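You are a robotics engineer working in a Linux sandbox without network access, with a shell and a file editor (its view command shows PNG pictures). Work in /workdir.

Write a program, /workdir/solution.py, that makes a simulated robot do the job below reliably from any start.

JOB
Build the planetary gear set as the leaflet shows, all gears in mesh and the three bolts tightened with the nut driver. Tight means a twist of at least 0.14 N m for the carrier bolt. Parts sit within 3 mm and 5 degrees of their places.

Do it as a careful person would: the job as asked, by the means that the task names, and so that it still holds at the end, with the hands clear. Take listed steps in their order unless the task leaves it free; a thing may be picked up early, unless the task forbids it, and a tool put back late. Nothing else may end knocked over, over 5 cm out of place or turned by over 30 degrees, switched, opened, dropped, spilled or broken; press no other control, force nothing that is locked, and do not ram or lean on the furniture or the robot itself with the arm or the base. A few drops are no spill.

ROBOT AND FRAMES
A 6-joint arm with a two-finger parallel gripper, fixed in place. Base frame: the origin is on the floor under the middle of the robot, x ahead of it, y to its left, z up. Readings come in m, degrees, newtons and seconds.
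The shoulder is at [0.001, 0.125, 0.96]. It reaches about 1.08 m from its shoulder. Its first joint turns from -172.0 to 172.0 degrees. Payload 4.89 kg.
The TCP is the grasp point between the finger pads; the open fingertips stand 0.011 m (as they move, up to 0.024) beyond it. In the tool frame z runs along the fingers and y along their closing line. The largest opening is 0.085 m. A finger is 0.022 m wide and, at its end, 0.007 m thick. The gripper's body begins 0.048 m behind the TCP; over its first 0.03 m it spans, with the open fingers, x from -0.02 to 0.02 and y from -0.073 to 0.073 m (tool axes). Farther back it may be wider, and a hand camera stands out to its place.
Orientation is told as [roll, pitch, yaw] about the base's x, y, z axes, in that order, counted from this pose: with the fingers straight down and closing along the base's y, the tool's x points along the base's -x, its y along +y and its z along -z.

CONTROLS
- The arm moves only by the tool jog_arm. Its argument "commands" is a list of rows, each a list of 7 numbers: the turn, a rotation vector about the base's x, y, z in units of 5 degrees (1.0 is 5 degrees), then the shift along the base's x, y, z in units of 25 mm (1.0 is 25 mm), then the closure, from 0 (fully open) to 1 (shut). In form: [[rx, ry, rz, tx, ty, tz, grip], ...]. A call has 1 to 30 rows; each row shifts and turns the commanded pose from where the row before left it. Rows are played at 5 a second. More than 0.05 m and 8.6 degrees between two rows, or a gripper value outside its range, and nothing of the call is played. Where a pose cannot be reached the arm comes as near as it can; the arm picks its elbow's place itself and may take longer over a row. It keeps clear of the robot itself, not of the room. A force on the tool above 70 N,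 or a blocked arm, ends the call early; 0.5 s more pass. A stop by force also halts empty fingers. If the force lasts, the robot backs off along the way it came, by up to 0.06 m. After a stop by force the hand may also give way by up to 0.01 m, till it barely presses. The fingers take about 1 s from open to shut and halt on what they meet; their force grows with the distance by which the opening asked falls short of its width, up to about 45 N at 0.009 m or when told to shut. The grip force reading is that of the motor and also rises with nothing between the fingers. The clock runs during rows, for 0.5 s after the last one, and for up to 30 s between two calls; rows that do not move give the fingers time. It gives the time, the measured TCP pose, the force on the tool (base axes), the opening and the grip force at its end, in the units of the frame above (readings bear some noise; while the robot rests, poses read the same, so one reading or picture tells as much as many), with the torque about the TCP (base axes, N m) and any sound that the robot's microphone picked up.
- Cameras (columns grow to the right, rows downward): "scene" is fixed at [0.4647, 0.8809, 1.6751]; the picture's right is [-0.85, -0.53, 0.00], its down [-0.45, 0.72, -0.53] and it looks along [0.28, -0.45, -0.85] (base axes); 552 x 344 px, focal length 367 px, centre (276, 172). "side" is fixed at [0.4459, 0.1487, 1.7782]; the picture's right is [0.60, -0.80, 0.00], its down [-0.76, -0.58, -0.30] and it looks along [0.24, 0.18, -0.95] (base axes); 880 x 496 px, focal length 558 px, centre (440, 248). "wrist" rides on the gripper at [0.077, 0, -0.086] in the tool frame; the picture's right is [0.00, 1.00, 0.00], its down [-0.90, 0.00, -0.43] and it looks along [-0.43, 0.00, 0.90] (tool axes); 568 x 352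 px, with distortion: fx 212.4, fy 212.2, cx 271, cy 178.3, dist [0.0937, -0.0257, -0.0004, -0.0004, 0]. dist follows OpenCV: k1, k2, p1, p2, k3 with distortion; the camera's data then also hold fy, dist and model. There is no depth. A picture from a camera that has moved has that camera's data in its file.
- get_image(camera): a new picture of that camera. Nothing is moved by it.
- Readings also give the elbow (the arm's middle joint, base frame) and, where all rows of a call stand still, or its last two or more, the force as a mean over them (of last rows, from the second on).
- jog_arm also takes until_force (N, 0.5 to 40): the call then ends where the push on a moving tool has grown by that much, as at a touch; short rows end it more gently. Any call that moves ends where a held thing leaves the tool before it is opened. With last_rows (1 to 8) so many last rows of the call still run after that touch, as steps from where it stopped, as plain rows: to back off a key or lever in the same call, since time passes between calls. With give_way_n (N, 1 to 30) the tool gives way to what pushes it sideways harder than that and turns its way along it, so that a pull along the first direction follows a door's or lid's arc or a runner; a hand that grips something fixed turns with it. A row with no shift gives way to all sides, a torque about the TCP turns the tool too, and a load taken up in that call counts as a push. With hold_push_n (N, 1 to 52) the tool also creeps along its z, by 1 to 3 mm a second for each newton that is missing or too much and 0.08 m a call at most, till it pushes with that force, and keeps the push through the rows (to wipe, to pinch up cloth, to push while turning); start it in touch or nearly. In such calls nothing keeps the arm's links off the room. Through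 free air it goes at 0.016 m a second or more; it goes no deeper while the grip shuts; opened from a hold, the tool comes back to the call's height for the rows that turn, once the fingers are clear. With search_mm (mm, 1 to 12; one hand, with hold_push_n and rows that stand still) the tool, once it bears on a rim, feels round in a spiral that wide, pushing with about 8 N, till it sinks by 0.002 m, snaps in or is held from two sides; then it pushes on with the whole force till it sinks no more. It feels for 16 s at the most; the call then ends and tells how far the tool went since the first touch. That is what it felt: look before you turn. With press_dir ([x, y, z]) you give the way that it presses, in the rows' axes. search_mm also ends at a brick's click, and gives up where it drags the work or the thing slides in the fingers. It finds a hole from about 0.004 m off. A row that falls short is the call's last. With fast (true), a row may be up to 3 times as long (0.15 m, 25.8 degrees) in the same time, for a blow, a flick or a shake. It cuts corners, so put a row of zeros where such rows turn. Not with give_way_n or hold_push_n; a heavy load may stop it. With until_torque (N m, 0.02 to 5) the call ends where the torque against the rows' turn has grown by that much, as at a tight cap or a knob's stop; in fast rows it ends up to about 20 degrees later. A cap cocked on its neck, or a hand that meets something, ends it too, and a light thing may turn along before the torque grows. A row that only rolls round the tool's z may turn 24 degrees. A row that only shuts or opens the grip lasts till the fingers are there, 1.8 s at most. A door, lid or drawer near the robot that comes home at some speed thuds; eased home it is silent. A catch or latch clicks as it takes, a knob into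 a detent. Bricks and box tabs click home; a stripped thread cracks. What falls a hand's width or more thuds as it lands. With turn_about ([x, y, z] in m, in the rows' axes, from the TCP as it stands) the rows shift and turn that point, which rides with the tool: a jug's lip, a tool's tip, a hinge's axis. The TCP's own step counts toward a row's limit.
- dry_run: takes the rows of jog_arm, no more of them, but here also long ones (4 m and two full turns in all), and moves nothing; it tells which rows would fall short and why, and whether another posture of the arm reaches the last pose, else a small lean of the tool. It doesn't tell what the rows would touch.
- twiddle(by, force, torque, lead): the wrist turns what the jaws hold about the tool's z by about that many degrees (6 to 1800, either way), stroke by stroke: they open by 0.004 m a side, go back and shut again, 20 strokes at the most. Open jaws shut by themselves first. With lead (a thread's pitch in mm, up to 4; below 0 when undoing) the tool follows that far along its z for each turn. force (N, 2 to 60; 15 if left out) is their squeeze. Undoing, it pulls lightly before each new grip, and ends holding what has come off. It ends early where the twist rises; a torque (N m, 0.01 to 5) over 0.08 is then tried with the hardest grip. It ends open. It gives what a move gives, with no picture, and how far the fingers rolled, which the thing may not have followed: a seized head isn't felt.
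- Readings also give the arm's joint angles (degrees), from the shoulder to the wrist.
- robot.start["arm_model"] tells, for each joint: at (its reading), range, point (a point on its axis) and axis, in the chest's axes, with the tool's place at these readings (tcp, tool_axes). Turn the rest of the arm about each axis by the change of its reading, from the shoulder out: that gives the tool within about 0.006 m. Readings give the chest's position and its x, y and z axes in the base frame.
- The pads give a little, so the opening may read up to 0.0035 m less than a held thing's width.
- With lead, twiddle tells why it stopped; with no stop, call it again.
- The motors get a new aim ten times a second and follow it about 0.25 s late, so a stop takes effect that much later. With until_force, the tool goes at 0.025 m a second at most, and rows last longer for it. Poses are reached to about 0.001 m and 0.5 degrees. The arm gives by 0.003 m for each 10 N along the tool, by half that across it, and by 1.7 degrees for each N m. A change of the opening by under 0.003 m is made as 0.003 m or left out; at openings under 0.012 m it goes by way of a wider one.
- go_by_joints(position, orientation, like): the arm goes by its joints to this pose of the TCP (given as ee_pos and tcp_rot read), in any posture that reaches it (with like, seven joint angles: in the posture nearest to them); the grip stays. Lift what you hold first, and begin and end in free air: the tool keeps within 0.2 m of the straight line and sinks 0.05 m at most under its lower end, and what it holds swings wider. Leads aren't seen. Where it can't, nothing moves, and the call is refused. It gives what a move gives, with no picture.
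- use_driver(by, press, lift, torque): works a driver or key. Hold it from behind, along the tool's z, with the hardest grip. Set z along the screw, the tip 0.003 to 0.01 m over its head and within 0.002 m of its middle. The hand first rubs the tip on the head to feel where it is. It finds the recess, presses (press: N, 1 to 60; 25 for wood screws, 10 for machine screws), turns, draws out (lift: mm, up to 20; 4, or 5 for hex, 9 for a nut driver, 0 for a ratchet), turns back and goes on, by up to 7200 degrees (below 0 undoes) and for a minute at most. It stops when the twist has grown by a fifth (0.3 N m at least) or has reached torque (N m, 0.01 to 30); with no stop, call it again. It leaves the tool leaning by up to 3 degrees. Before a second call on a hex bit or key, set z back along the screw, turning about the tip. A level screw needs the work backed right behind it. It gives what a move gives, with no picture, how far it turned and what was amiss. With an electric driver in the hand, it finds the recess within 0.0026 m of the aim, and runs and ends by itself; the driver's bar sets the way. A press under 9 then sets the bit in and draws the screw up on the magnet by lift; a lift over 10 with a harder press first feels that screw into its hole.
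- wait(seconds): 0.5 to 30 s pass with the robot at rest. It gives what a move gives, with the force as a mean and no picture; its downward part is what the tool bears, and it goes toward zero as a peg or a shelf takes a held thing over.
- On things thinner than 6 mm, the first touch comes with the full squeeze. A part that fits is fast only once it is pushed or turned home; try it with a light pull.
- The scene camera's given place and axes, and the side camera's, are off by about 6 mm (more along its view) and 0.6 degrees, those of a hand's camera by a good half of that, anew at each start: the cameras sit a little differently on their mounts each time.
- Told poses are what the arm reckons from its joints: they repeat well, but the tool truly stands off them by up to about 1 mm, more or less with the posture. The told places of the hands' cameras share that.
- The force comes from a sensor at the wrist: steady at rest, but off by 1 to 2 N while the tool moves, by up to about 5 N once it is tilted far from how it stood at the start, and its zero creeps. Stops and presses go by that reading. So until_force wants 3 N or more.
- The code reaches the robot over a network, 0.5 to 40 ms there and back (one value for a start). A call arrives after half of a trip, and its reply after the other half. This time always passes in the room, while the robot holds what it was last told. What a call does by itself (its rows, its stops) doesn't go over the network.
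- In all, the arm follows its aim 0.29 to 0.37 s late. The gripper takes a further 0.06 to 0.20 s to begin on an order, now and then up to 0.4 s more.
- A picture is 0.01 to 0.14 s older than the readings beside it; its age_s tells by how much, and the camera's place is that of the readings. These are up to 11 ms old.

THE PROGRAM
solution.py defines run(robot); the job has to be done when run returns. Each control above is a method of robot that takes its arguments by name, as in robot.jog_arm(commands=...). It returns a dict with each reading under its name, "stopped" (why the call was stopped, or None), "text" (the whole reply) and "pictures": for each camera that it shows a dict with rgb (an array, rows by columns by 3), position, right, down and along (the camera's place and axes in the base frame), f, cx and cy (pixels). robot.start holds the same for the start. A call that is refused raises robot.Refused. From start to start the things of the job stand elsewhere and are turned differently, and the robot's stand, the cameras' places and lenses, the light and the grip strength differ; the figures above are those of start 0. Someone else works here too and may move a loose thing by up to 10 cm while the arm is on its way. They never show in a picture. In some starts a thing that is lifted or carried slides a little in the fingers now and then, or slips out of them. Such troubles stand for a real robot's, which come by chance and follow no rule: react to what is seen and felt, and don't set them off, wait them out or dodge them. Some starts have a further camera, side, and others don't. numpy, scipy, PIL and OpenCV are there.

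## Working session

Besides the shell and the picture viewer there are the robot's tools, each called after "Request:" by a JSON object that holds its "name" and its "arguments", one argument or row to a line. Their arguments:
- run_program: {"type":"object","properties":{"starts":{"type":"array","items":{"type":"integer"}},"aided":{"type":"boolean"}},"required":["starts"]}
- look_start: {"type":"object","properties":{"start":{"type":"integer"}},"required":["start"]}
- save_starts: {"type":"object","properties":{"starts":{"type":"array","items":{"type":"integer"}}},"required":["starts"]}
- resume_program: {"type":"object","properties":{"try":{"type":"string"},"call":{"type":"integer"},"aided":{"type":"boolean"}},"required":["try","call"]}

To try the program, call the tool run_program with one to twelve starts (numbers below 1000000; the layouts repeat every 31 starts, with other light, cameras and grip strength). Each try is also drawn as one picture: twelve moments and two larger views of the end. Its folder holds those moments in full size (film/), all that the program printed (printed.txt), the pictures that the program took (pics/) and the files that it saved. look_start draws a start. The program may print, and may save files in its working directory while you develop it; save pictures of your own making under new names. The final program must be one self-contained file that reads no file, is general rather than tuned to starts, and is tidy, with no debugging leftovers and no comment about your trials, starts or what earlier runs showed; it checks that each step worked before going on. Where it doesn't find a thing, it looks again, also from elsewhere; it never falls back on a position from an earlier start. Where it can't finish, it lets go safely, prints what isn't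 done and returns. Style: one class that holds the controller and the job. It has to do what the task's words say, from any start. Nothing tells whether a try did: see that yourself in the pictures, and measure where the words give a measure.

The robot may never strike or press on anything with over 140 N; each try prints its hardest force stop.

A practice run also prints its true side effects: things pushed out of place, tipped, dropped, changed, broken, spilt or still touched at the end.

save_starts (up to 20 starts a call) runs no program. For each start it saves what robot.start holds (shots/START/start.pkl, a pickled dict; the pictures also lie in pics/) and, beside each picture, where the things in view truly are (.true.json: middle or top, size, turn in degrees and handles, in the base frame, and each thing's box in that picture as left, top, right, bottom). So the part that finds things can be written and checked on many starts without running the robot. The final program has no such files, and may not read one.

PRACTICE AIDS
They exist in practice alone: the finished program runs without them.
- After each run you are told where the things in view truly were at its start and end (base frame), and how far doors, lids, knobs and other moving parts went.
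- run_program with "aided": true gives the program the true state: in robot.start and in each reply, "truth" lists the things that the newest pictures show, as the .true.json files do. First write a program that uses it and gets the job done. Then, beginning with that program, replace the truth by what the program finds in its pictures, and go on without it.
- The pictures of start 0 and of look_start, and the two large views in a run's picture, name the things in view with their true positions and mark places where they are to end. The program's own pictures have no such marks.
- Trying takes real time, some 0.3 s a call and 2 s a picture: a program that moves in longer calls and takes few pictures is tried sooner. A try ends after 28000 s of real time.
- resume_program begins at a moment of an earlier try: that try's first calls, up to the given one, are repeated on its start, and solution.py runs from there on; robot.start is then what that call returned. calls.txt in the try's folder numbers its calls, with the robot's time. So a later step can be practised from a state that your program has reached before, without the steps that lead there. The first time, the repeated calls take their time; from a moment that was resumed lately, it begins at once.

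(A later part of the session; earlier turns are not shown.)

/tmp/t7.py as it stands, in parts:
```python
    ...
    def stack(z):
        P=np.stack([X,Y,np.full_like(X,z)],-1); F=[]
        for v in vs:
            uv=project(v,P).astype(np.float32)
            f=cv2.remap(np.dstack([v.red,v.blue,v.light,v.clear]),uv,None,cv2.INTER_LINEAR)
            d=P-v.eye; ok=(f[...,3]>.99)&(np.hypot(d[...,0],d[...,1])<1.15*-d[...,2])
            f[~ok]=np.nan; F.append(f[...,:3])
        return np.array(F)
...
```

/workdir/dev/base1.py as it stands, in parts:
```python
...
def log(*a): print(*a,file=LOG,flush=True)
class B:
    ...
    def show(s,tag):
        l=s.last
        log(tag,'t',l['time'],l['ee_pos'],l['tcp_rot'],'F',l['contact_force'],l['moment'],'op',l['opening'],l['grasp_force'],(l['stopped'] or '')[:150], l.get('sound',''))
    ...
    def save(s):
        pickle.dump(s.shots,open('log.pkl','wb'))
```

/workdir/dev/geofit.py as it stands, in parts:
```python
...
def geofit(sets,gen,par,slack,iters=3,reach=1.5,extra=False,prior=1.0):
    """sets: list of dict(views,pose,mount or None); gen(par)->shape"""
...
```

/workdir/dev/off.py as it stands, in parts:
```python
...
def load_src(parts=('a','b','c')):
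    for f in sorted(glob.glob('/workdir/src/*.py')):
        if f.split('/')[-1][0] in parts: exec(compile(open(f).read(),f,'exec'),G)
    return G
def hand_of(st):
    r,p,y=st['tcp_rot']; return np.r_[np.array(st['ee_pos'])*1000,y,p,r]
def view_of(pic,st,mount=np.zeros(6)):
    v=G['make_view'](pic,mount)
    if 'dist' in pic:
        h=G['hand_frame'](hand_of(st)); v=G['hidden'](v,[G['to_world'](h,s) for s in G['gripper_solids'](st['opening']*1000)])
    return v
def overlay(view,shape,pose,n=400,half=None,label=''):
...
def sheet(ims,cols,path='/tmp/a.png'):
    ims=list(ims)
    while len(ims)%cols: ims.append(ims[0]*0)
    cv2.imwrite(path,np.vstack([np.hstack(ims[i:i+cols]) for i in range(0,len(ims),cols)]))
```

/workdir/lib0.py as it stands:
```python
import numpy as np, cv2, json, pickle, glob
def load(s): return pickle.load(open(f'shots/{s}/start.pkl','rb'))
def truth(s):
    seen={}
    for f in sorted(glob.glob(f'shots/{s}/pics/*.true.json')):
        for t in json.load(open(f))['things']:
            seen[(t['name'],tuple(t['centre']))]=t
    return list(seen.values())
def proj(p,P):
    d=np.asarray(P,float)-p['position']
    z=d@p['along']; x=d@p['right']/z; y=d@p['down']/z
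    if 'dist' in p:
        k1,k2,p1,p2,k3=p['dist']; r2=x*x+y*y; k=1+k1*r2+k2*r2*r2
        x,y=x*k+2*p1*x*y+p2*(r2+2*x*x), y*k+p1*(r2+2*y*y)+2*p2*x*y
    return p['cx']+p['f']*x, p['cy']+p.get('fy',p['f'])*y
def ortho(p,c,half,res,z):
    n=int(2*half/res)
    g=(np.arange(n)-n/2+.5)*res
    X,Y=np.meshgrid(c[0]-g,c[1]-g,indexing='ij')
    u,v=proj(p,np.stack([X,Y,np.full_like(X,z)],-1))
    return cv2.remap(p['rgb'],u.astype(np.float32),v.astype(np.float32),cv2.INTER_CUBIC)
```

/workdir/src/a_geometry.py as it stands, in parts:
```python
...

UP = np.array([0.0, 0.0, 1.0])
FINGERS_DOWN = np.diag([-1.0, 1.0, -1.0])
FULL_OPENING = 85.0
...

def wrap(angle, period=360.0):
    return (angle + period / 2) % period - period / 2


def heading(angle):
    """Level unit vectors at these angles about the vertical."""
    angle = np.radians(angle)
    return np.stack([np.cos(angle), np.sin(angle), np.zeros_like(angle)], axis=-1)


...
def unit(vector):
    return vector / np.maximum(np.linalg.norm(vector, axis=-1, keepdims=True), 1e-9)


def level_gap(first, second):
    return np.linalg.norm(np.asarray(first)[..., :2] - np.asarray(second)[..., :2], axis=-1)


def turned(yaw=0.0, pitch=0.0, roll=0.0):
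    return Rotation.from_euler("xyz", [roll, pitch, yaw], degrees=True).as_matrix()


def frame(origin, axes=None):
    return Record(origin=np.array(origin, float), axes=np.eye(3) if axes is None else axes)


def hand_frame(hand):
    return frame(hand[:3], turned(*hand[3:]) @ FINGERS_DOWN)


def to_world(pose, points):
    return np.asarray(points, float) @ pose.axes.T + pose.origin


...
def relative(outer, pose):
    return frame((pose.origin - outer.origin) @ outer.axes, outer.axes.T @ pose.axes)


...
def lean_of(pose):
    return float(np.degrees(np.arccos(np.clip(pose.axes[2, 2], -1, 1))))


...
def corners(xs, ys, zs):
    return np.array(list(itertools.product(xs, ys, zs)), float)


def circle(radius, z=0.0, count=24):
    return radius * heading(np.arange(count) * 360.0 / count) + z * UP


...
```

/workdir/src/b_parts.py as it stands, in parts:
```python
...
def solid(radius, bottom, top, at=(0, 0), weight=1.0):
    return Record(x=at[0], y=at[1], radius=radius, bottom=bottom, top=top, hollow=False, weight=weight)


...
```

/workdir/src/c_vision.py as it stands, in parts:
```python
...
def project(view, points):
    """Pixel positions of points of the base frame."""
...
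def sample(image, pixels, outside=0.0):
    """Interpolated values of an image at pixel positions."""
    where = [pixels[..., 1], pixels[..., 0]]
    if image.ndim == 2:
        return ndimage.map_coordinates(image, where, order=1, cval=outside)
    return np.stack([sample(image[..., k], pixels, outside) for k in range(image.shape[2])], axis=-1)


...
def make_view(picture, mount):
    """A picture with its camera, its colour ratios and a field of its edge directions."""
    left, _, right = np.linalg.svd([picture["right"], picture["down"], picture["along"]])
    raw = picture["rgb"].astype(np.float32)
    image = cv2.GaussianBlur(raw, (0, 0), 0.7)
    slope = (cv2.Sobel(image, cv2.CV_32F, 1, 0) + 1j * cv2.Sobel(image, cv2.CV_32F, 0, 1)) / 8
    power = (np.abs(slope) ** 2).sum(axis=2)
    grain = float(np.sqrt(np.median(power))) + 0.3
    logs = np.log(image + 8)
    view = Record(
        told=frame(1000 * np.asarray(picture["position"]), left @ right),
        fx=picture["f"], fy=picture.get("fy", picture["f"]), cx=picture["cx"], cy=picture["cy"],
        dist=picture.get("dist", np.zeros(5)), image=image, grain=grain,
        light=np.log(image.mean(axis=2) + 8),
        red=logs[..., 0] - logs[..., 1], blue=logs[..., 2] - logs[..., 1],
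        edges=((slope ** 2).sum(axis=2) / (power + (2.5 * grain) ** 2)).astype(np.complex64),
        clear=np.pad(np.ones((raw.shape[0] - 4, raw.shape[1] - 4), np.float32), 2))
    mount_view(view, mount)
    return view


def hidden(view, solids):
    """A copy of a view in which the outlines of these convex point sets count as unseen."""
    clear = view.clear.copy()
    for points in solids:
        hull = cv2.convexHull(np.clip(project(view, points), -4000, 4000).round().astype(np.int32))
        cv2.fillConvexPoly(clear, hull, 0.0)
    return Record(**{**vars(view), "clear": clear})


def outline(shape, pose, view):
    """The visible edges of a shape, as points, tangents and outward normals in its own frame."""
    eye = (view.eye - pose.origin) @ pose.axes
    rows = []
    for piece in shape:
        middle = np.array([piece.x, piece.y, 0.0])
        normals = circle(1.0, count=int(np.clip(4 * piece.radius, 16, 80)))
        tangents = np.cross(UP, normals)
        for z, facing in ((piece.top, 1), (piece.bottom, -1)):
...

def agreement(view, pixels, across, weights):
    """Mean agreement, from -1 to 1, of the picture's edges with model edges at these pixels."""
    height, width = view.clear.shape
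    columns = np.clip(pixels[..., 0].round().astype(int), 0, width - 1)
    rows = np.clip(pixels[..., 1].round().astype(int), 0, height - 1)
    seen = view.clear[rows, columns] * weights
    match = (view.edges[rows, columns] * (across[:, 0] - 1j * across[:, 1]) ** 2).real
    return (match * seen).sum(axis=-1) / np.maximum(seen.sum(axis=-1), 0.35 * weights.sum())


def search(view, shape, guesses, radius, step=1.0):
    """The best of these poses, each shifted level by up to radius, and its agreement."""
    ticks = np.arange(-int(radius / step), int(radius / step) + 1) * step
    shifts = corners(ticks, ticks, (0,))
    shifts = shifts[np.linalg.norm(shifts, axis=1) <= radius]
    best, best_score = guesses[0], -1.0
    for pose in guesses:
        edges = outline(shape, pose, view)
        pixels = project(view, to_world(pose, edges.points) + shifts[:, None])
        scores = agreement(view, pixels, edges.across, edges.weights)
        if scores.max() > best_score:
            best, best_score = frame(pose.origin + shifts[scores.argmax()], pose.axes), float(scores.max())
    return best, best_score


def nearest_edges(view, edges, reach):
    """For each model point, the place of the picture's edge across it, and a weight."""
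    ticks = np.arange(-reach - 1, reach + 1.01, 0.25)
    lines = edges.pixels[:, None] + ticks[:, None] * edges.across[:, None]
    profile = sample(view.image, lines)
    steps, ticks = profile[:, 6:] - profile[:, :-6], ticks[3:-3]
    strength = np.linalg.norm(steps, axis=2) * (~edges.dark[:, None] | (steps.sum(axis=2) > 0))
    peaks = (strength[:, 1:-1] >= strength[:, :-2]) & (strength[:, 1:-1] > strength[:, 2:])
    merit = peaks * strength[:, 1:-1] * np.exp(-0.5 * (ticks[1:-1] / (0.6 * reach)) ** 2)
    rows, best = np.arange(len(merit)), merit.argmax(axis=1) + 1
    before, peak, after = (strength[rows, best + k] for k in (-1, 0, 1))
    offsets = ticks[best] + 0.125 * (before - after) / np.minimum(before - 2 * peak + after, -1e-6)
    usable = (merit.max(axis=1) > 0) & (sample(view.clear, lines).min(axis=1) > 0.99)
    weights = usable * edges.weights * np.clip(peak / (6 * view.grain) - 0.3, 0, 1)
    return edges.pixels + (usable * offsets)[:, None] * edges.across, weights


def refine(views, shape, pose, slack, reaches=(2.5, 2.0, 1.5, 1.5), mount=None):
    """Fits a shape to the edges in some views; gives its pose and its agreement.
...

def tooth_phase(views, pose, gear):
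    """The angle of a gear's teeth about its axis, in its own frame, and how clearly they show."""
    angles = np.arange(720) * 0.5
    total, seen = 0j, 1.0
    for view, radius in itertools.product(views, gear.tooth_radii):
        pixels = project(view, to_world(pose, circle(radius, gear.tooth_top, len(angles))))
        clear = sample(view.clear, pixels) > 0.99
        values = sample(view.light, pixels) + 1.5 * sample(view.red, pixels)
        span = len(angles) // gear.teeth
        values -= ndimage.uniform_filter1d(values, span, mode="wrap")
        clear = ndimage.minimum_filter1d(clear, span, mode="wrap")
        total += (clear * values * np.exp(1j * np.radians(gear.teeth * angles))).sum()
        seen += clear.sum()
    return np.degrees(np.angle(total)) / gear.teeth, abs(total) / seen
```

Request:
{"name": "run_program", "arguments": {
  "starts": [0],
  "aided": true
}}

```text
start 0: the program ran to its end; ended at 46 s after 33 calls; force stops 0; side effects: none; picture: runs/009_start0/film.png
truly, at the start (base frame, m): planet carrier middle [0.804, 0.344, 0.757], turned -111.0 degrees; bronze thrust washer middle [0.738, 0.633, 0.759], turned -100.0 degrees; bronze thrust washer middle [0.73, 0.585, 0.759], turned -100.0 degrees; bronze thrust washer middle [0.721, 0.538, 0.759], turned -100.0 degrees; bronze thrust washer middle [0.712, 0.491, 0.759], turned -100.0 degrees; needle bearing middle [0.572, 0.698, 0.749], turned 82.0 degrees; planet gear middle [0.546, 0.06, 0.749], turned 40.0 degrees; needle bearing middle [0.771, 0.722, 0.749], turned 52.0 degrees; planet gear middle [0.682, 0.162, 0.749], turned 177.0 degrees; needle bearing middle [0.646, 0.334, 0.749], turned 68.0 degrees; planet gear middle [0.558, -0.008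, 0.749], turned -2.0 degrees; sun gear middle [0.612, 0.404, 0.768], turned 177.0 degrees; ring gear middle [0.791, 0.108, 0.756], turned -176.0 degrees; carrier plate middle [0.873, 0.687, 0.75], turned 52.0 degrees; thrust bearing middle [0.646, 0.236, 0.745], turned -107.0 degrees; carrier bolt middle [0.712, 0.806, 0.747], turned 50.0 degrees
truly, at the end (base frame, m): planet carrier middle [0.804, 0.344, 0.757], turned -111.0 degrees; bronze thrust washer middle [0.738, 0.633, 0.759], turned -100.0 degrees; bronze thrust washer middle [0.73, 0.585, 0.759], turned -100.0 degrees; bronze thrust washer middle [0.721, 0.538, 0.759], turned -100.0 degrees; bronze thrust washer middle [0.712, 0.491, 0.759], turned -100.0 degrees; needle bearing middle [0.572, 0.698, 0.749], turned 82.0 degrees; planet gear middle [0.546, 0.06, 0.749], turned 40.0 degrees; needle bearing middle [0.771, 0.722, 0.749], turned 52.0 degrees; planet gear middle [0.682, 0.162, 0.749], turned 177.0 degrees; needle bearing middle [0.646, 0.334, 0.749], turned 68.0 degrees; planet gear middle [0.558, -0.008, 0.749], turned -2.0 degrees; sun gear middle [0.612, 0.404, 0.768], turned 177.0 degrees; ring gear middle [0.791, 0.108, 0.756], turned -176.0 degrees; carrier plate middle [0.873, 0.687, 0.75], turned 52.0 degrees; thrust bearing middle [0.646, 0.236, 0.745], turned -107.0 degrees; carrier bolt middle [0.712, 0.806, 0.747], turned 50.0 degrees
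```

```bash
cd /workdir && cat > /tmp/t9.py <<'EOF'
import sys; sys.path[:0]=['/workdir/dev','/workdir']
from geofit import *
L=pickle.load(open('/workdir/runs/009_start0/log.pkl','rb'))
ims=[]
def crop(v,c,half,n=400,pts=()):
    uv=project(v,np.array(c,float)); k=n/2/half; M=np.array([[1/k,0,uv[0]-half],[0,1/k,uv[1]-half]])
    a=cv2.warpAffine(v.image[:,:,::-1].copy(),M,(n,n),flags=cv2.INTER_CUBIC|cv2.WARP_INVERSE_MAP)
    a=(255*(np.clip(a,0,255)/255.)**0.6).astype(np.uint8)
    for p in pts:
        q=(project(v,np.array(p,float))-uv+half)*k; cv2.circle(a,tuple(np.round(q).astype(int)),2,(255,0,255),-1)
    return a
for n,p,st,_ in L:
    v=make_view(p,np.zeros(6))
    if n=='driver' and len(ims)<4: ims.append(crop(v,[769,-13,810],75,pts=[[769,-13,z] for z in range(740,880,10)]))
for n,p,st,_ in L:
    v=make_view(p,np.zeros(6))
    if n=='hand':
        h=hand_frame(hand_of(st)); c=to_world(h,[20,0,-90]); d=np.linalg.norm(c-v.eye)
        ims.append(crop(v,c,170/d*v.fx,pts=to_world(h,[[0,0,0],[77,0,-86],[0,0,-50],[0,0,-100],[0,0,-150],[0,0,-200],[50,0,-100],[100,0,-100],[100,0,-50]])))
sheet(ims,4)
EOF
python3 /tmp/t9.py
```

```text
(no output)
```

View /tmp/a.png

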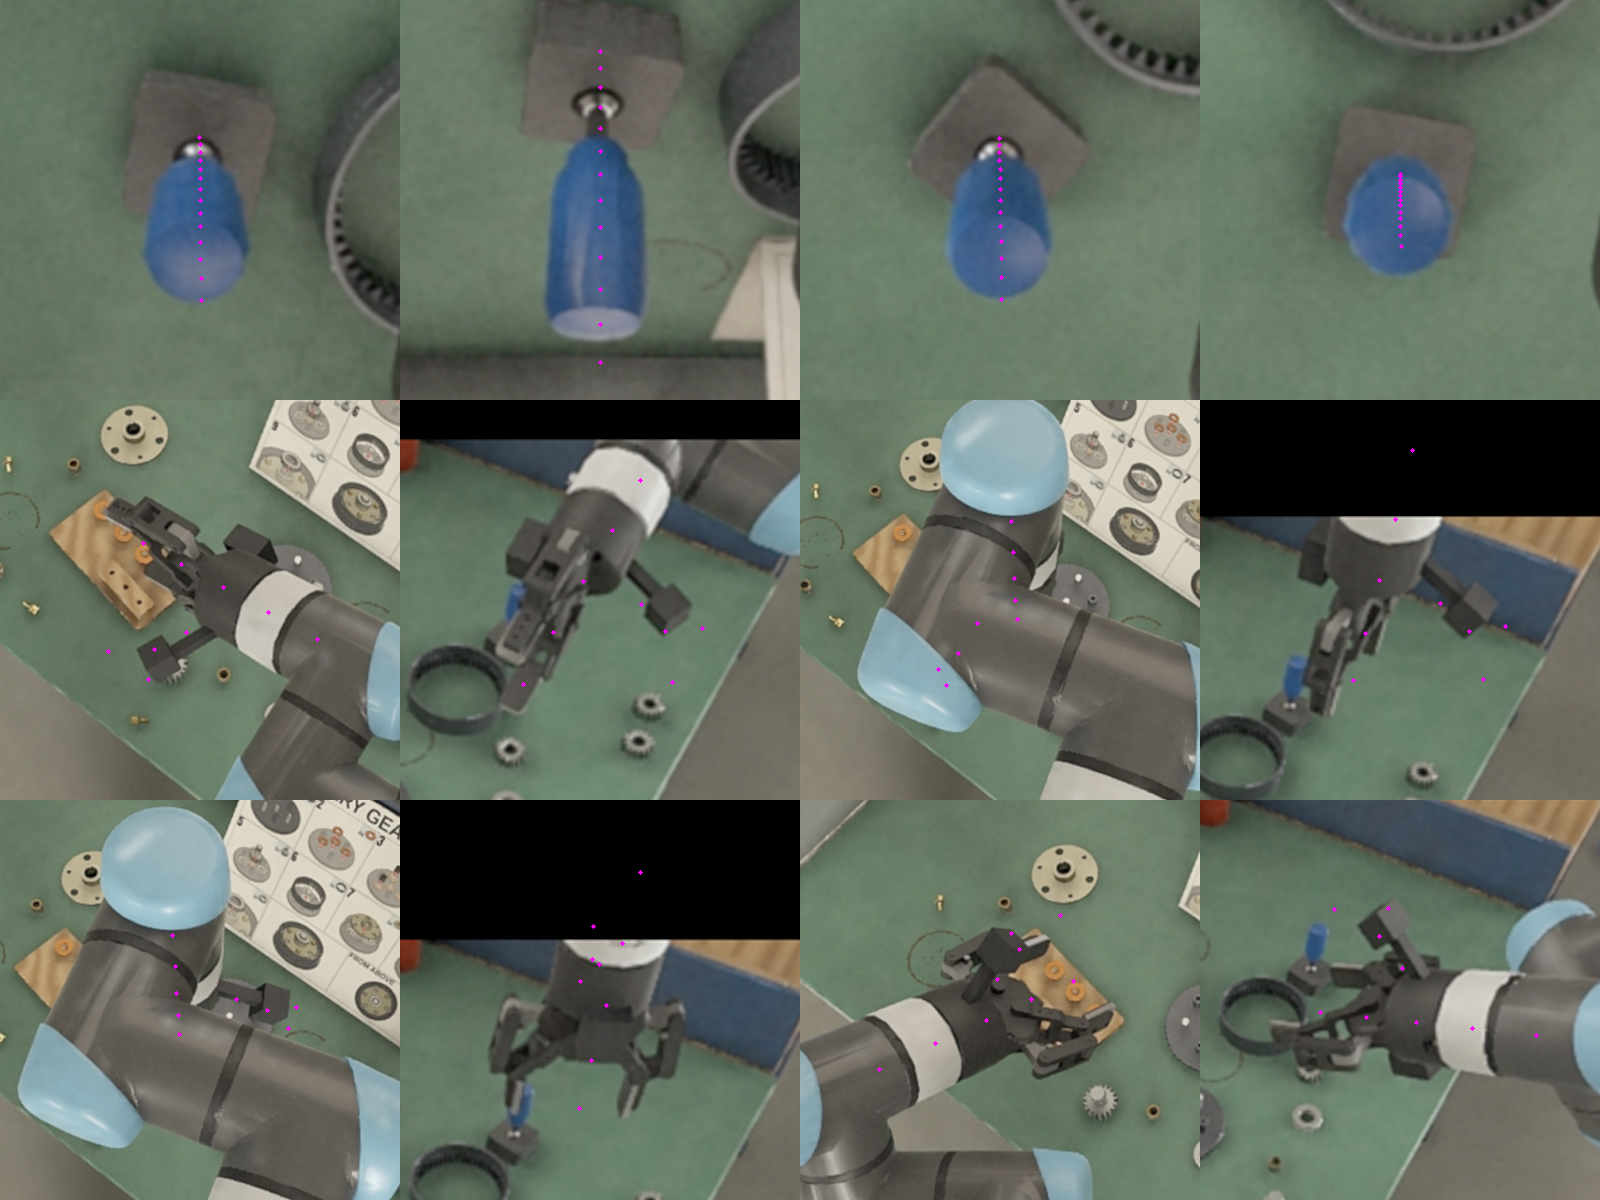

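```bash
cd /workdir && cat > /tmp/t10.py <<'EOF'
import sys; sys.path[:0]=['/workdir/dev','/workdir']
from geofit import *
import lib0
v=make_view(lib0.load(0)['pictures']['side'],np.zeros(6))
def ray(u,w): return np.array([(u-v.cx)/v.fx,(w-v.cy)/v.fy,1])@v.axes
def hit(u,w,z): r=ray(u,w); return v.eye+r*(z-v.eye[2])/r[2]
a,b=hit(443,119,742),hit(621,234,742); e=unit(b-a); r=ray(711,112); t=((b-v.eye)@e)/(r@e); c=v.eye+r*t
print(a,b,c,np.linalg.norm(b-a),c-b)
L=pickle.load(open('/workdir/runs/004_start0/log.pkl','rb')); mount=np.zeros(6)
vs=[view_of(x[1]['pictures']['wrist'],x[2],mount) for x in L[:5]]
pose,sc=refine(vs,CARRIER.shape,frame([804,344,740],turned(-111)),(5,5,5,.3,.3,5),(9,7,5,4,3,2.5,2,1.5,1.5),mount); print(pose.origin,mount,sc)
np.save('/tmp/m0.npy',mount)
L=pickle.load(open('/workdir/runs/009_start0/log.pkl','rb'))
vs=[view_of(p,st,mount) for n,p,st,_ in L if n=='driver']
def gen(p): return [solid(p['r'],None,p['t']),solid(p['R'],p['b'],p['T']),solid(p['h'],None,p['ht'],weight=.5)]
S=[dict(views=vs,pose=frame([769,-13,740]))]
p=geofit(S,gen,dict(r=11.5,t=108,R=13,b=62,T=102,h=8.5,ht=26),(3,3,.01,1,1,.01),6,2.5,prior=3)
print(S[0]['pose'].origin,lean_of(S[0]['pose']))
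sheet([overlay(x,gen(p),S[0]['pose'],300) for x in vs],6)
EOF
python3 /tmp/t10.py | sed 's/np.float64//g'
```

```text
[935.6  511.27 742.  ] [942.69  79.17 742.  ] [1159.91   82.73  901.49] 432.15444036318445 [217.22   3.56 159.49]
[803.45 344.29 738.7 ] [ 2.18 -0.84  0.78  0.08  0.13  0.15] 0.6737892262649803
rms 0.529 score 0.329 {'r': (11.56), 't': (108.24), 'R': (13.2), 'b': (62.22), 'T': (101.84), 'h': (8.47), 'ht': (26.21)}
rms 0.500 score 0.342 {'r': (11.7), 't': (108.49), 'R': (13.47), 'b': (62.35), 'T': (101.68), 'h': (8.5), 'ht': (26.36)}
rms 0.503 score 0.376 {'r': (11.88), 't': (108.66), 'R': (13.75), 'b': (62.41), 'T': (101.48), 'h': (8.55), 'ht': (26.39)}
rms 0.533 score 0.428 {'r': (12.06), 't': (108.81), 'R': (14.04), 'b': (62.61), 'T': (101.32), 'h': (8.57), 'ht': (26.21)}
rms 0.573 score 0.509 {'r': (12.23), 't': (108.96), 'R': (14.36), 'b': (62.88), 'T': (101.13), 'h': (8.53), 'ht': (25.92)}
rms 0.541 score 0.558 {'r': (12.48), 't': (108.95), 'R': (14.64), 'b': (63.21), 'T': (100.93), 'h': (8.49), 'ht': (25.78)}
[769.41 -10.41 740.01] 1.478670906455046
```

View /tmp/a.png

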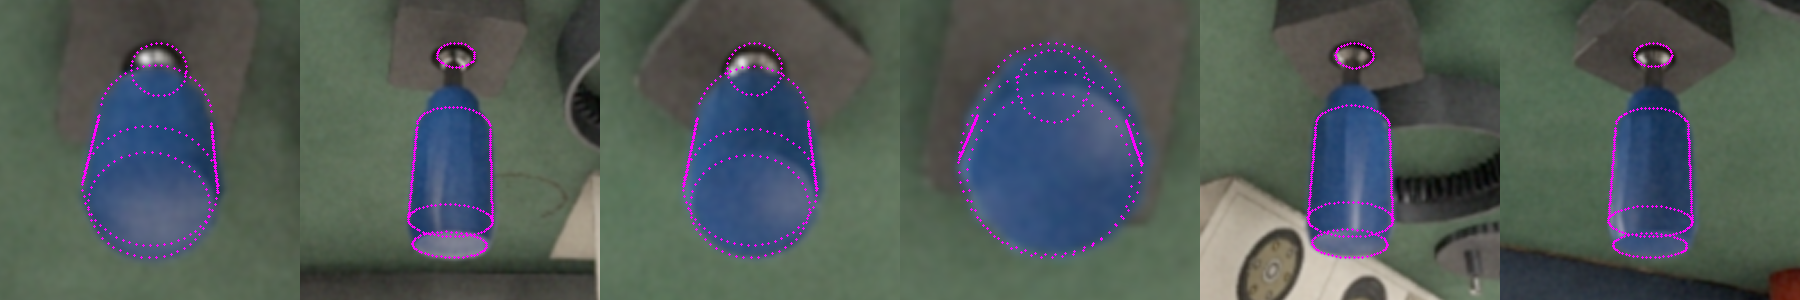

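```bash
cd /workdir
cat > src/b_parts.py <<'EOF'

# ---------------------------------------------------------------- the parts

def solid(radius, bottom, top, weight=1.0, at=ORIGIN, inner=0.0):
    """A cylinder, or with an inner radius a tube; weight is the trust put in its outline."""
    normals = circle(1.0, count=int(np.clip(4 * radius, 16, 80)))
    return Record(middle=at, rim=at + radius * normals, normals=normals, radius=radius, inner=inner,
                  bottom=bottom, top=top, weight=weight, dark=False)


def face(radius, z, weight=1.0, at=ORIGIN):
    """A circular edge on an upper face."""
    return solid(radius, None, z, weight, at)


def bore(radius, z, weight=1.0, at=ORIGIN):
    """The mouth of a hole, which is darker than its surroundings."""
    return changed(face(radius, z, weight, at), dark=True)


def slab(length, width, top, weight=1.0, at=ORIGIN):
    """A box, of which only the upper edges are looked for."""
    normals = np.repeat(heading(np.arange(4) * 90.0), 16, axis=0)
    along = np.tile(np.linspace(-1, 1, 16), 4)[:, None] * np.cross(UP, normals)
    return Record(middle=at, rim=at + (normals + along) * [length / 2, width / 2, 0], normals=normals,
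                  radius=None, inner=0.0, bottom=0.0, top=top, weight=weight, dark=False)


def placed(shape, pose, weight=1.0):
    """The pieces of an upright shape, moved to a pose within another part."""
    lift, level = pose.origin[2], frame(pose.origin * [1, 1, 0], pose.axes)
    return [changed(piece, middle=to_world(level, piece.middle), rim=to_world(level, piece.rim),
                    normals=piece.normals @ pose.axes.T, top=piece.top + lift, weight=piece.weight * weight,
                    bottom=None if piece.bottom is None else piece.bottom + lift) for piece in shape]


def bodies(shape, pose):
    """The two rims of each solid piece of a shape, as points of the base frame."""
    return [to_world(pose, np.vstack([piece.rim + piece.bottom * UP, piece.rim + piece.top * UP]))
            for piece in shape if piece.bottom is not None]


def kind_of(name, count, radius, height, shape, **more):
    """A kind of thing.

    period: the turn after which it looks the same, if it is not round.
    colour, band: the colour map in which the survey finds it, between these radii.
    grip: the width that the fingers take, the height of the contact and that of the fingertips.
    lying, inverted: whether it may also rest on its side or upside down.
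    """
    traits = dict(period=None, colour="steel", band=(0, radius), grip=None, teeth=None, lying=False, inverted=False)
    return Record(name=name, count=count, radius=radius, height=height, shape=shape, **{**traits, **more})


PINS = 41.25 * heading(np.array([0.0, 120.0, 240.0]))
POSTS = 42.0 * heading(np.array([60.0, 180.0, 300.0]))
CARRIER_FLOOR, GEAR_SEAT, POST_TOP, PIN_TOP = 10.0, 12.0, 31.0, 35.0
BLOCK_TOP, PEG_TOP, RACK_TOP = 9.0, 18.0, 28.0
PEGS = corners((-72, -24, 24, 72), (27,), (0,))
RACK_HOLES = corners((18, 48, 78), (-29,), (0,))
SHANK_LENGTH = 16.0

CARRIER = kind_of("carrier", 1, 71, PIN_TOP, [
    solid(71, 0, CARRIER_FLOOR, 0), face(70.6, CARRIER_FLOOR, 0.5), solid(5, 0, 24, 0), face(4.75, 24.6),
    *(piece for at in PINS for piece in (solid(5.8, 0, PIN_TOP - 1, 0, at), face(5.85, PIN_TOP - 1, 1, at))),
    *(piece for at in POSTS for piece in (solid(7, 0, POST_TOP, 0, at), face(7, POST_TOP, 0.5, at),
                                          bore(3.1, POST_TOP, 1, at)))], period=120)
WASHER = kind_of("bronze washer", 4, 15, 2, [solid(15, 0, 2, inner=6.8), face(6.8, 2, 0.3)],
                 colour="bronze", grip=(30, 1, -2.5))
NEEDLE = kind_of("needle bearing", 3, 9, 18, [solid(9, 0, 18, inner=6.2), bore(6.2, 18)],
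                 colour="brass", grip=(18, 11, 4), lying=True)
PLANET = kind_of("planet gear", 3, 21, 18, [solid(21, 0, 18, 0, inner=9.4), bore(9.4, 18), face(15.6, 18, 0.3)],
                 grip=(41.5, 11, 4), teeth=Record(count=15, radii=(17.8,), z=18))
SUN = kind_of("sun gear", 1, 24.5, 56, [solid(24.5, 0, 18, 0), solid(9.7, 18, 56)],
              grip=(19.4, 44, 32), teeth=Record(count=18, radii=(21.5,), z=18))
RING = kind_of("ring gear", 1, 68, 33, [solid(68, 0, 33, inner=65), solid(65, 0, 18, 0, inner=57.5), face(65, 33)],
               colour="dark", band=(58, 69), grip=(4, 27, 20), teeth=Record(count=48, radii=(59.5, 61), z=18))
PLATE = kind_of("carrier plate", 1, 53, 20, [
    solid(53, 0, 5), solid(17, 5, 20, 0.5, inner=11.3), bore(11.3, 20),
    *(face(6.2, 5, 1, at) for at in PINS), *(bore(3.3, 5, 1, at) for at in POSTS)], period=120, grip=(34, 13, 7))
THRUST = kind_of("thrust bearing", 1, 21, 10, [solid(21, 0, 10, inner=11.2), face(11.2, 10)], grip=(42, 6, 2))
BOLT = kind_of("bolt", 3, 6.5, 25, [solid(2.5, 0, SHANK_LENGTH), solid(6.5, SHANK_LENGTH, 17), solid(5.4, 17, 25)],
               colour="brass", band=(0, 8), grip=(10, 22, 18.5), lying=True, inverted=True)
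DRIVER = kind_of("nut driver", 1, 15, 109, [
    solid(7, 0, 30, 0), solid(3, 30, 52, 0), solid(15, 63, 102), solid(13, 102, 109, 0), face(13, 109)],
    colour="blue", grip=(30, 88, 68))
BLOCK = kind_of("wooden block", 1, 56, RACK_TOP, [
    slab(212, 112, BLOCK_TOP), slab(94, 30, RACK_TOP, 0.3, RACK_HOLES[1]),
    *(solid(10, 0, PEG_TOP, 0, at) for at in PEGS), *(bore(3.6, RACK_TOP, 2, at) for at in RACK_HOLES)],
    period=360, colour="wood")
KINDS = (BLOCK, CARRIER, RING, PLATE, DRIVER, SUN, PLANET, THRUST, WASHER, NEEDLE, BOLT)


def middle_of(thing):
    return to_world(thing.pose, thing.kind.height / 2 * UP)


def resting_poses(kind, spot):
    """The ways in which a thing can rest on a spot of a level surface."""
    spins = np.arange(0, kind.period, 6) if kind.period else (0,)
    poses = [] if kind is BOLT else [frame(spot, turned(spin)) for spin in spins]
    if kind.inverted:
        poses.append(frame(spot + kind.height * UP, turned(pitch=180)))
    if kind.lying:
        for direction in np.arange(0, 360 if kind.inverted else 180, 15):
            axes = turned(direction, 90)
            poses.append(frame(spot + kind.radius * UP - kind.height / 2 * axes[:, 2], axes))
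    return poses
EOF
python3 - <<'EOF'
s=open('/workdir/src/a_geometry.py').read()
s=s.replace('''UP = np.array([0.0, 0.0, 1.0])
''','''ORIGIN = np.zeros(3)
UP = np.array([0.0, 0.0, 1.0])
''')
s=s.replace('''def wrap(angle, period=360.0):''','''def changed(record, **fields):
    return Record(**{**vars(record), **fields})


def wrap(angle, period=360.0):''')
open('/workdir/src/a_geometry.py','w').write(s)
s=open('/workdir/src/c_vision.py').read()
a=s.index('def outline('); b=s.index('def agreement(')
s=s[:a]+'''def covered(points, eye, shape):
    """Which points the round pieces of a shape hide from an eye, all in the shape's frame."""
    hides = np.zeros(len(points), bool)
    rays = eye - points
    climbs = np.where(np.abs(rays[:, 2]) < 1e-6, 1e-6, rays[:, 2])
    for piece in shape:
        if piece.bottom is None or piece.radius is None:
            continue
        ends = (np.array([[piece.bottom + 0.3], [piece.top - 0.3]]) - points[:, 2]) / climbs
        enter, leave = np.clip(np.sort(ends, axis=0), 0, 1)
        starts, runs = (points - piece.middle)[:, :2], rays[:, :2]
        closest = np.clip(-(starts * runs).sum(axis=1) / ((runs ** 2).sum(axis=1) + 1e-9), enter, leave)
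        near, first, last = (np.linalg.norm(starts + share[:, None] * runs, axis=1) for share in (closest, enter, leave))
        hides |= (leave > enter) & (near < piece.radius - 0.4) & (np.maximum(first, last) > piece.inner + 0.4)
    return hides


def outline(shape, pose, view):
    """The visible edges of a shape: points in its own frame, their pixels and their outward directions."""
    eye = (view.eye - pose.origin) @ pose.axes
    rows = []
    for piece in (piece for piece in shape if piece.weight > 0):
        walled = piece.bottom is not None and piece.radius is not None
        for z, facing in ((piece.top, 1), (piece.bottom, -1))[:1 + walled]:
            points = piece.rim + z * UP
            face_seen = facing * (eye[2] - z) > 0
            wall_seen = ((eye - points) * piece.normals).sum(axis=1) > 0
            weights = np.where(wall_seen != face_seen, 1.0, 0.5 * face_seen) if walled else np.full(len(points), face_seen)
            rows.append((points, np.cross(UP, piece.normals), piece.normals,
                         np.full(len(points), piece.dark), weights * piece.weight))
        if walled:
            heights = np.arange(piece.bottom + 0.5, piece.top, 0.8)[:, None] * UP
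            for side in np.outer([1, -1], unit(np.cross(UP, eye - piece.middle))):
                count = len(heights)
                rows.append((piece.middle + piece.radius * side + heights, np.tile(UP, (count, 1)),
                             np.tile(side, (count, 1)), np.zeros(count, bool), np.full(count, piece.weight)))
    columns = [np.concatenate(column) for column in zip(*rows)]
    keep = (columns[-1] > 0) & ~covered(columns[0], eye, shape)
    points, tangents, normals, dark, weights = (column[keep] for column in columns)
    pixels, ahead, outward = project(view, to_world(pose, [points, points + 0.1 * tangents, points + 0.1 * normals]))
    across = unit(ahead - pixels)[:, ::-1] * [1, -1]
    across *= np.where((across * (outward - pixels)).sum(axis=1) < 0, -1, 1)[:, None]
    return Record(points=points, pixels=pixels, across=across, dark=dark, weights=weights)


'''+s[b:]
a=s.index('def search('); b=s.index('def nearest_edges(')
s=s[:a]+'''def search(views, shape, guesses, radius, step=1.0):
    """The best of these poses, each shifted level by up to radius."""
    ticks = np.arange(-int(radius / step), int(radius / step) + 1) * step
    shifts = corners(ticks, ticks, (0,))
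    shifts = shifts[np.linalg.norm(shifts, axis=1) <= radius]
    scores = np.zeros((len(guesses), len(shifts)))
    for (row, pose), view in itertools.product(enumerate(guesses), views):
        edges = outline(shape, pose, view)
        pixels = project(view, to_world(pose, edges.points) + shifts[:, None])
        scores[row] += agreement(view, pixels, edges.across, edges.weights)
    row, column = np.unravel_index(scores.argmax(), scores.shape)
    return frame(guesses[row].origin + shifts[column], guesses[row].axes)


'''+s[b:]
s=s.replace("0.35 * weights.sum())","0.35 * weights.sum() + 1e-9)")
s=s.replace('return Record(**{**vars(view), "clear": clear})','return changed(view, clear=clear)')
a=s.index('def tooth_phase(')
s=s[:a]+'''def tooth_phase(views, pose, teeth):
    """The angle of a gear's teeth about its axis, in its own frame, and how clearly they show."""
    angles = np.arange(720) * 0.5
    span = len(angles) // teeth.count
    total, seen = 0j, 1.0
    for view, radius in itertools.product(views, teeth.radii):
        pixels = project(view, to_world(pose, circle(radius, teeth.z, len(angles))))
        clear = ndimage.minimum_filter1d(sample(view.clear, pixels) > 0.99, span, mode="wrap")
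        values = sample(view.light, pixels) + 1.5 * sample(view.red, pixels)
        values -= ndimage.uniform_filter1d(values, span, mode="wrap")
        total += (clear * values * np.exp(1j * np.radians(teeth.count * angles))).sum()
        seen += clear.sum()
    return np.degrees(np.angle(total)) / teeth.count, abs(total) / seen
'''
s=s.replace('''    logs = np.log(image + 8)
    view = Record(''','''    logs = np.log(image + 8)
    red, blue = logs[..., 0] - logs[..., 1], logs[..., 2] - logs[..., 1]
    green = (red < -0.08) & (blue < 0) & (red + blue < -0.25)
    view = Record(''')
s=s.replace('''        red=logs[..., 0] - logs[..., 1], blue=logs[..., 2] - logs[..., 1],
''','''        red=red - np.median(red[green]) if green.any() else red + 1,
        blue=blue - np.median(blue[green]) if green.any() else blue + 1,
''')
s=s.replace('"""A picture with its camera, its colour ratios and a field of its edge directions."""','"""A picture with its camera, its colour ratios against the green bench and a field of its edges."""')
open('/workdir/src/c_vision.py','w').write(s)
EOF
cat > src/d_survey.py <<'EOF'

# ---------------------------------------------------------------- the bench from above

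def chart_of(low, high, cell):
    """A grid of square cells over a part of the level plane."""
    xs, ys = (np.arange(low[k], high[k], cell, dtype=np.float32) for k in (0, 1))
    points = np.stack([*np.meshgrid(xs, ys), np.zeros((len(ys), len(xs)), np.float32)], axis=-1)
    return Record(low=np.array(low[:2], float), cell=cell, points=points, size=points.shape[:2])


def cells_of(chart, points):
    """The column and row of the cells in which these points lie."""
    cells = ((np.asarray(points)[..., :2] - chart.low) / chart.cell).round().astype(np.int32)
    return np.clip(cells, 0, np.array(chart.size[::-1], np.int32) - 1)


def look_up(chart, values, points):
    cells = cells_of(chart, points)
    return values[cells[..., 1], cells[..., 0]]


def area_of(chart, points):
    """The cells within the convex outline of some points."""
    return cv2.fillConvexPoly(np.zeros(chart.size, np.uint8), cv2.convexHull(cells_of(chart, points)), 1) > 0


def depth_within(chart, area):
    """The distance of each cell of an area from its border."""
    return chart.cell * cv2.distanceTransform(area.astype(np.uint8), cv2.DIST_L2, 5)


def largest_patch(area):
    labels, count = ndimage.label(area)
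    if count == 0:
        return area
    return labels == 1 + np.bincount(labels.ravel())[1:].argmax()


def colours_at(views, chart, height):
    """For each view, the colour ratios and the light of a level plane, and the cells that it sees well."""
    points = chart.points + np.float32(height * UP)
    for view in views:
        pixels = project(view, points).astype(np.float32)
        layers = cv2.remap(np.dstack([view.red, view.blue, view.light, view.clear]), pixels, None, cv2.INTER_LINEAR)
        seen = (layers[..., 3] > 0.99) & (level_gap(points, view.eye) < 1.4 * (view.eye[2] - height))
        yield layers[..., 0], layers[..., 1], layers[..., 2], seen


def bare_bench(views, chart, height):
    """The cells in which any view sees the bench top itself."""
    bare = np.zeros(chart.size, bool)
    for red, blue, _, seen in colours_at(views, chart, height):
        bare |= seen & (np.hypot(red, blue) < 0.11)
    return largest_patch(depth_within(chart, bare) > 1.5 * chart.cell)


def colour_maps(views, chart, height):
    """Maps, from 0 to 1, of how much each cell shows the colours that the things have."""
    tests = (("steel", 8, lambda red, blue, light: np.minimum(np.hypot(red, blue) / 0.25, (0.55 - red) / 0.15)),
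             ("wood", 8, lambda red, blue, light: (red - 0.35) / 0.15),
             ("brass", 12, lambda red, blue, light: (-blue - 0.355 * red) / 0.25),
             ("bronze", 12, lambda red, blue, light: (red - 0.62) / 0.15),
             ("dark", 12, lambda red, blue, light: -light / 0.8),
             ("blue", 85, lambda red, blue, light: (blue - red - 0.4) / 0.3))
    maps = {}
    for lift, group in itertools.groupby(tests, key=lambda test: test[1]):
        group, count = list(group), np.full(chart.size, 0.01, np.float32)
        for red, blue, light, seen in colours_at(views, chart, height + lift):
            bench = seen & (np.hypot(red, blue) < 0.11)
            light = light - (np.median(light[bench]) if bench.any() else 0)
            count += seen
            for name, _, test in group:
                maps[name] = maps.get(name, 0) + seen * np.clip(test(red, blue, light), 0, 1)
        for name, _, _ in group:
            maps[name] = (maps[name] / count).astype(np.float32)
    return maps


def likely_spots(chart, colour, band, count):
    """The places where a colour fills a band of radii and not what lies round that band."""
    ticks = np.arange(-int((band[1] + 10) / chart.cell), int((band[1] + 10) / chart.cell) + 1) * chart.cell
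    radii = np.hypot(*np.meshgrid(ticks, ticks))
    inside = (radii >= band[0]) & (radii <= band[1])
    around = (radii >= band[0] - 20) & (radii <= band[1] + 10) & (np.abs(radii - np.clip(radii, *band)) > 4)
    response = cv2.filter2D(colour, -1, (inside / inside.sum() - around / around.sum()).astype(np.float32))
    spots = []
    while len(spots) < count and response.max() > 0.06:
        spots.append(chart.points[np.unravel_index(response.argmax(), chart.size)].astype(float))
        response[level_gap(chart.points, spots[-1]) < band[1] + 8] = 0
    return spots


def best_views(views, point, count=4):
    """Those of the views that show a point from nearest by."""
    showing = [view for view in views if sample(view.clear, project(view, point + circle(12, count=6))).min() > 0.99]
    return sorted(showing, key=lambda view: np.linalg.norm(view.eye - point))[:count]


def recognise(views, kind, guesses, radius):
    """The thing of a kind that fits the views best near some guessed poses."""
    pose = search(views, kind.shape, guesses, radius, max(1.5, radius / 8))
    loose = 8 if lean_of(pose) > 45 else 0.01
    pose, score = refine(views, kind.shape, pose, (3, 3, 1, loose, loose, 8 if kind.period or loose > 1 else 0.01))
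    return Record(kind=kind, pose=pose, score=score)


def floor_at(spot, bench, things):
    """The height of the level surface on which a small thing at this spot rests."""
    for thing in things:
        local = relative(thing.pose, frame(spot)).origin
        if thing.kind is BLOCK and abs(local[0]) < 106 and abs(local[1]) < 56:
            return bench + (PEG_TOP if level_gap(PEGS, local).min() < 11 else BLOCK_TOP)
        if thing.kind is CARRIER and level_gap(local, ORIGIN) < CARRIER.radius:
            return bench + CARRIER_FLOOR
    return bench


def find_block(views, chart, wood, bench):
    patch = largest_patch(wood > 0.5)
    if patch.sum() * chart.cell ** 2 < 8000:
        return []
    middle, size, angle = cv2.minAreaRect(chart.points[patch][:, :2])
    spot = np.array([*middle, bench])
    guesses = [frame(spot, turned(angle + 90 * (size[0] < size[1]) + turn)) for turn in (0, 180)]
    return [recognise(best_views(views, spot), BLOCK, guesses, 8)]


def find_things(views, chart, bench, wanted):
    """The things on the bench, at most as many of each kind as are wanted."""
    maps = colour_maps(views, chart, bench)
    things = find_block(views, chart, maps["wood"], bench)
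    for group in ((CARRIER, RING, PLATE), (DRIVER,), (SUN, PLANET, THRUST), (WASHER,), (NEEDLE, BOLT)):
        candidates = []
        for kind in (kind for kind in group if wanted[kind.name]):
            rivals = sum(other.count for other in KINDS if other.colour == kind.colour)
            for spot in likely_spots(chart, maps[kind.colour], kind.band, rivals + 3 + 4 * (kind.colour == "brass")):
                spot[2] = floor_at(spot, bench, things)
                near = best_views(views, spot + kind.height / 2 * UP)
                if near and not any(overlap(Record(kind=kind, pose=frame(spot)), thing) for thing in things):
                    candidates.append(recognise(near, kind, resting_poses(kind, spot), 8))
        for candidate in sorted(candidates, key=lambda thing: -thing.score):
            known = sum(thing.kind is candidate.kind for thing in things)
            if (candidate.score > 0.15 and known < wanted[candidate.kind.name]
                    and not any(overlap(candidate, thing) for thing in things)):
                things.append(candidate)
    return things


def overlap(thing, other):
    """Whether two things would take up the same room."""
    gap = level_gap(middle_of(thing), middle_of(other))
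    if other.kind is BLOCK:
        return thing.kind.radius > 20 and gap < BLOCK.radius
    if other.kind is RING and gap + thing.kind.radius < RING.band[0]:
        return False
    return gap < 0.85 * (thing.kind.radius + other.kind.radius)
EOF
cat > dev/tsurvey.py <<'EOF'
import sys,time; sys.path[:0]=['/workdir/dev','/workdir']
from off import *
load_src('abcd'); globals().update(G)
np.set_printoptions(precision=1,suppress=True,linewidth=170)
TN={'planet carrier':'carrier','bronze thrust washer':'bronze washer','carrier bolt':'bolt'}
ims=[]
for s in map(int,sys.argv[1:]):
    L=pickle.load(open(f'/workdir/runs/008_start{s}/log.pkl','rb')); mount=pickle.load(open(f'/workdir/runs/008_start{s}/mount.pkl','rb'))
    vs=[view_of(p,st,mount) for n,p,st,_ in L if n=='survey']
    T={(t['name'],tuple(t['centre'])):t for x in L for t in x[3] if x[0]!='carrier'}.values()
    t0=time.time()
    big=chart_of((-1200,-1200),(1260,1200),10); bare=bare_bench(vs,big,740); P=big.points[bare]
    chart=chart_of(P.min(0)-30,P.max(0)+30,2.5)
    things=find_things(vs,chart,740,{k.name:k.count for k in KINDS})
    out=[]
    for t in things:
        c=[(np.linalg.norm(np.array(u['centre'])*1000-middle_of(t)),u['tilt']) for u in T if TN.get(u['name'],u['name'])==t.kind.name]
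        d=min(c)[0] if c else -1
        out.append('%s %.2f%s%s'%(t.kind.name[:6],t.score,'' if d<3 else ' d%.0f'%d,'' if lean_of(t.pose)<5 else ' L%.0f'%lean_of(t.pose)))
        if t.kind in (NEEDLE,BOLT): ims.append(overlay(best_views(vs,middle_of(t))[0],t.kind.shape,t.pose,150,label='%d %s'%(s,out[-1])))
    print(s,'%.1fs'%(time.time()-t0),len(things),'; '.join(out))
sheet(ims,12)
EOF
python3 dev/tsurvey.py 31 1 4 10 14 19 21 28 6 12
```

```text
Traceback (most recent call last):
  File "/workdir/dev/tsurvey.py", line 14, in <module>
    things=find_things(vs,chart,740,{k.name:k.count for k in KINDS})
  File "/workdir/src/d_survey.py", line 131, in find_things
    things = find_block(views, chart, maps["wood"], bench)
  File "/workdir/src/d_survey.py", line 122, in find_block
    middle, size, angle = cv2.minAreaRect(chart.points[patch][:, :2])
                          ~~~~~~~~~~~~~~~^^^^^^^^^^^^^^^^^^^^^^^^^^^^
cv2.error: OpenCV(4.12.0) /io/opencv/modules/imgproc/src/convhull.cpp:143: error: (-215:Assertion failed) total >= 0 && (depth == CV_32F || depth == CV_32S) in function 'convexHull'
```

```bash
cd /workdir && sed -i 's/cv2.minAreaRect(chart.points\[patch\]\[:, :2\])/cv2.minAreaRect(chart.points[patch][:, :2].astype(np.float32))/' src/d_survey.py && python3 dev/tsurvey.py 31 1 4 10 14 19 21 28 6 12
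```

```text
31 5.1s 20 wooden 0.79; carrie 0.81; carrie 0.76; ring g 0.68 d4; nut dr 0.77; thrust 0.95; planet 0.89; planet 0.76; planet 0.75; sun ge 0.56; bronze 0.85; bronze 0.84; bronze 0.83; bronze 0.81; needle 0.67; needle 0.62; needle 0.57; bolt 0.48 d459 L84; bolt 0.38 d240 L83; bolt 0.37 L91
1 5.0s 20 wooden 0.72; carrie 0.83; ring g 0.72; carrie 0.63; nut dr 0.68; thrust 0.88; planet 0.84; planet 0.73; planet 0.71; sun ge 0.59; bronze 0.78; bronze 0.76; bronze 0.73; bronze 0.69; needle 0.69; needle 0.64; needle 0.62; bolt 0.36 d260 L82; bolt 0.31 L86; bolt 0.28 d236 L90
4 4.5s 19 wooden 0.84; carrie 0.81; carrie 0.75; ring g 0.65 d5; nut dr 0.77; thrust 0.89; planet 0.84; planet 0.80; planet 0.66; sun ge 0.58; bronze 0.85; bronze 0.82; bronze 0.74; bronze 0.68; needle 0.58; needle 0.57; bolt 0.42 d300 L92; bolt 0.42 d385 L88; bolt 0.38 L85
10 5.9s 19 wooden 0.76; carrie 0.82; ring g 0.78 d3; carrie 0.72; nut dr 0.72; thrust 0.87; planet 0.85; planet 0.78; planet 0.70; sun ge 0.66; bronze 0.81; bronze 0.79; bronze 0.75; bronze 0.73; needle 0.69; needle 0.58; needle 0.40 d189 L103; bolt 0.37 d249 L85; bolt 0.37 d59 L91
14 4.9s 20 wooden 0.40; carrie 0.75 d5; ring g 0.64 d4; carrie 0.40; nut dr 0.52; thrust 0.74; planet 0.67; planet 0.60; planet 0.58; sun ge 0.39 d3; bronze 0.58 d12; bronze 0.50 d11; bronze 0.48 d9; bronze 0.43 d10; needle 0.57; needle 0.53; needle 0.45 d3; bolt 0.32 d157 L90; bolt 0.32 d4 L86; bolt 0.29 d188 L94
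19 5.3s 20 wooden 0.80; carrie 0.86; ring g 0.78; carrie 0.74; nut dr 0.60; thrust 0.91; planet 0.83; planet 0.80; planet 0.79; sun ge 0.71; bronze 0.85; bronze 0.83; bronze 0.82; bronze 0.77; needle 0.66; needle 0.66; needle 0.62; bolt 0.47 d86 L87; bolt 0.42 L87; bolt 0.41 d311 L88
21 4.9s 19 wooden 0.73; carrie 0.75; carrie 0.71; ring g 0.61; nut dr 0.65; thrust 0.84; planet 0.76; planet 0.69; sun ge 0.47; bronze 0.79; bronze 0.73; bronze 0.73; bronze 0.73; needle 0.59; needle 0.52; needle 0.51; bolt 0.38 d124 L89; bolt 0.32 L87; bolt 0.29 d147 L94
28 4.7s 19 wooden 0.75; carrie 0.80; carrie 0.68; ring g 0.65; nut dr 0.75; thrust 0.81; planet 0.73; planet 0.69; planet 0.63; sun ge 0.50; bronze 0.77; bronze 0.71; bronze 0.69; bronze 0.68; needle 0.67; bolt 0.57 L177; needle 0.51; bolt 0.40 d361 L91; bolt 0.40 d428 L92
6 5.7s 20 wooden 0.72; carrie 0.84; carrie 0.78; ring g 0.70 d4; nut dr 0.80; thrust 0.90; planet 0.84; planet 0.84; planet 0.78; sun ge 0.71; bronze 0.87; bronze 0.85; bronze 0.82; bronze 0.81; needle 0.70; needle 0.69; needle 0.68; bolt 0.40 L90; bolt 0.31 d58 L90; bolt 0.31 d165 L92
12 4.6s 20 wooden 0.70; carrie 0.80; ring g 0.72; carrie 0.70; nut dr 0.73; thrust 0.89; planet 0.72; planet 0.71; planet 0.67; sun ge 0.55; bronze 0.89; bronze 0.79; bronze 0.73; bronze 0.69; needle 0.66; needle 0.64; needle 0.50; bolt 0.48 L90; bolt 0.47 d120 L89; bolt 0.31 d89 L90
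```

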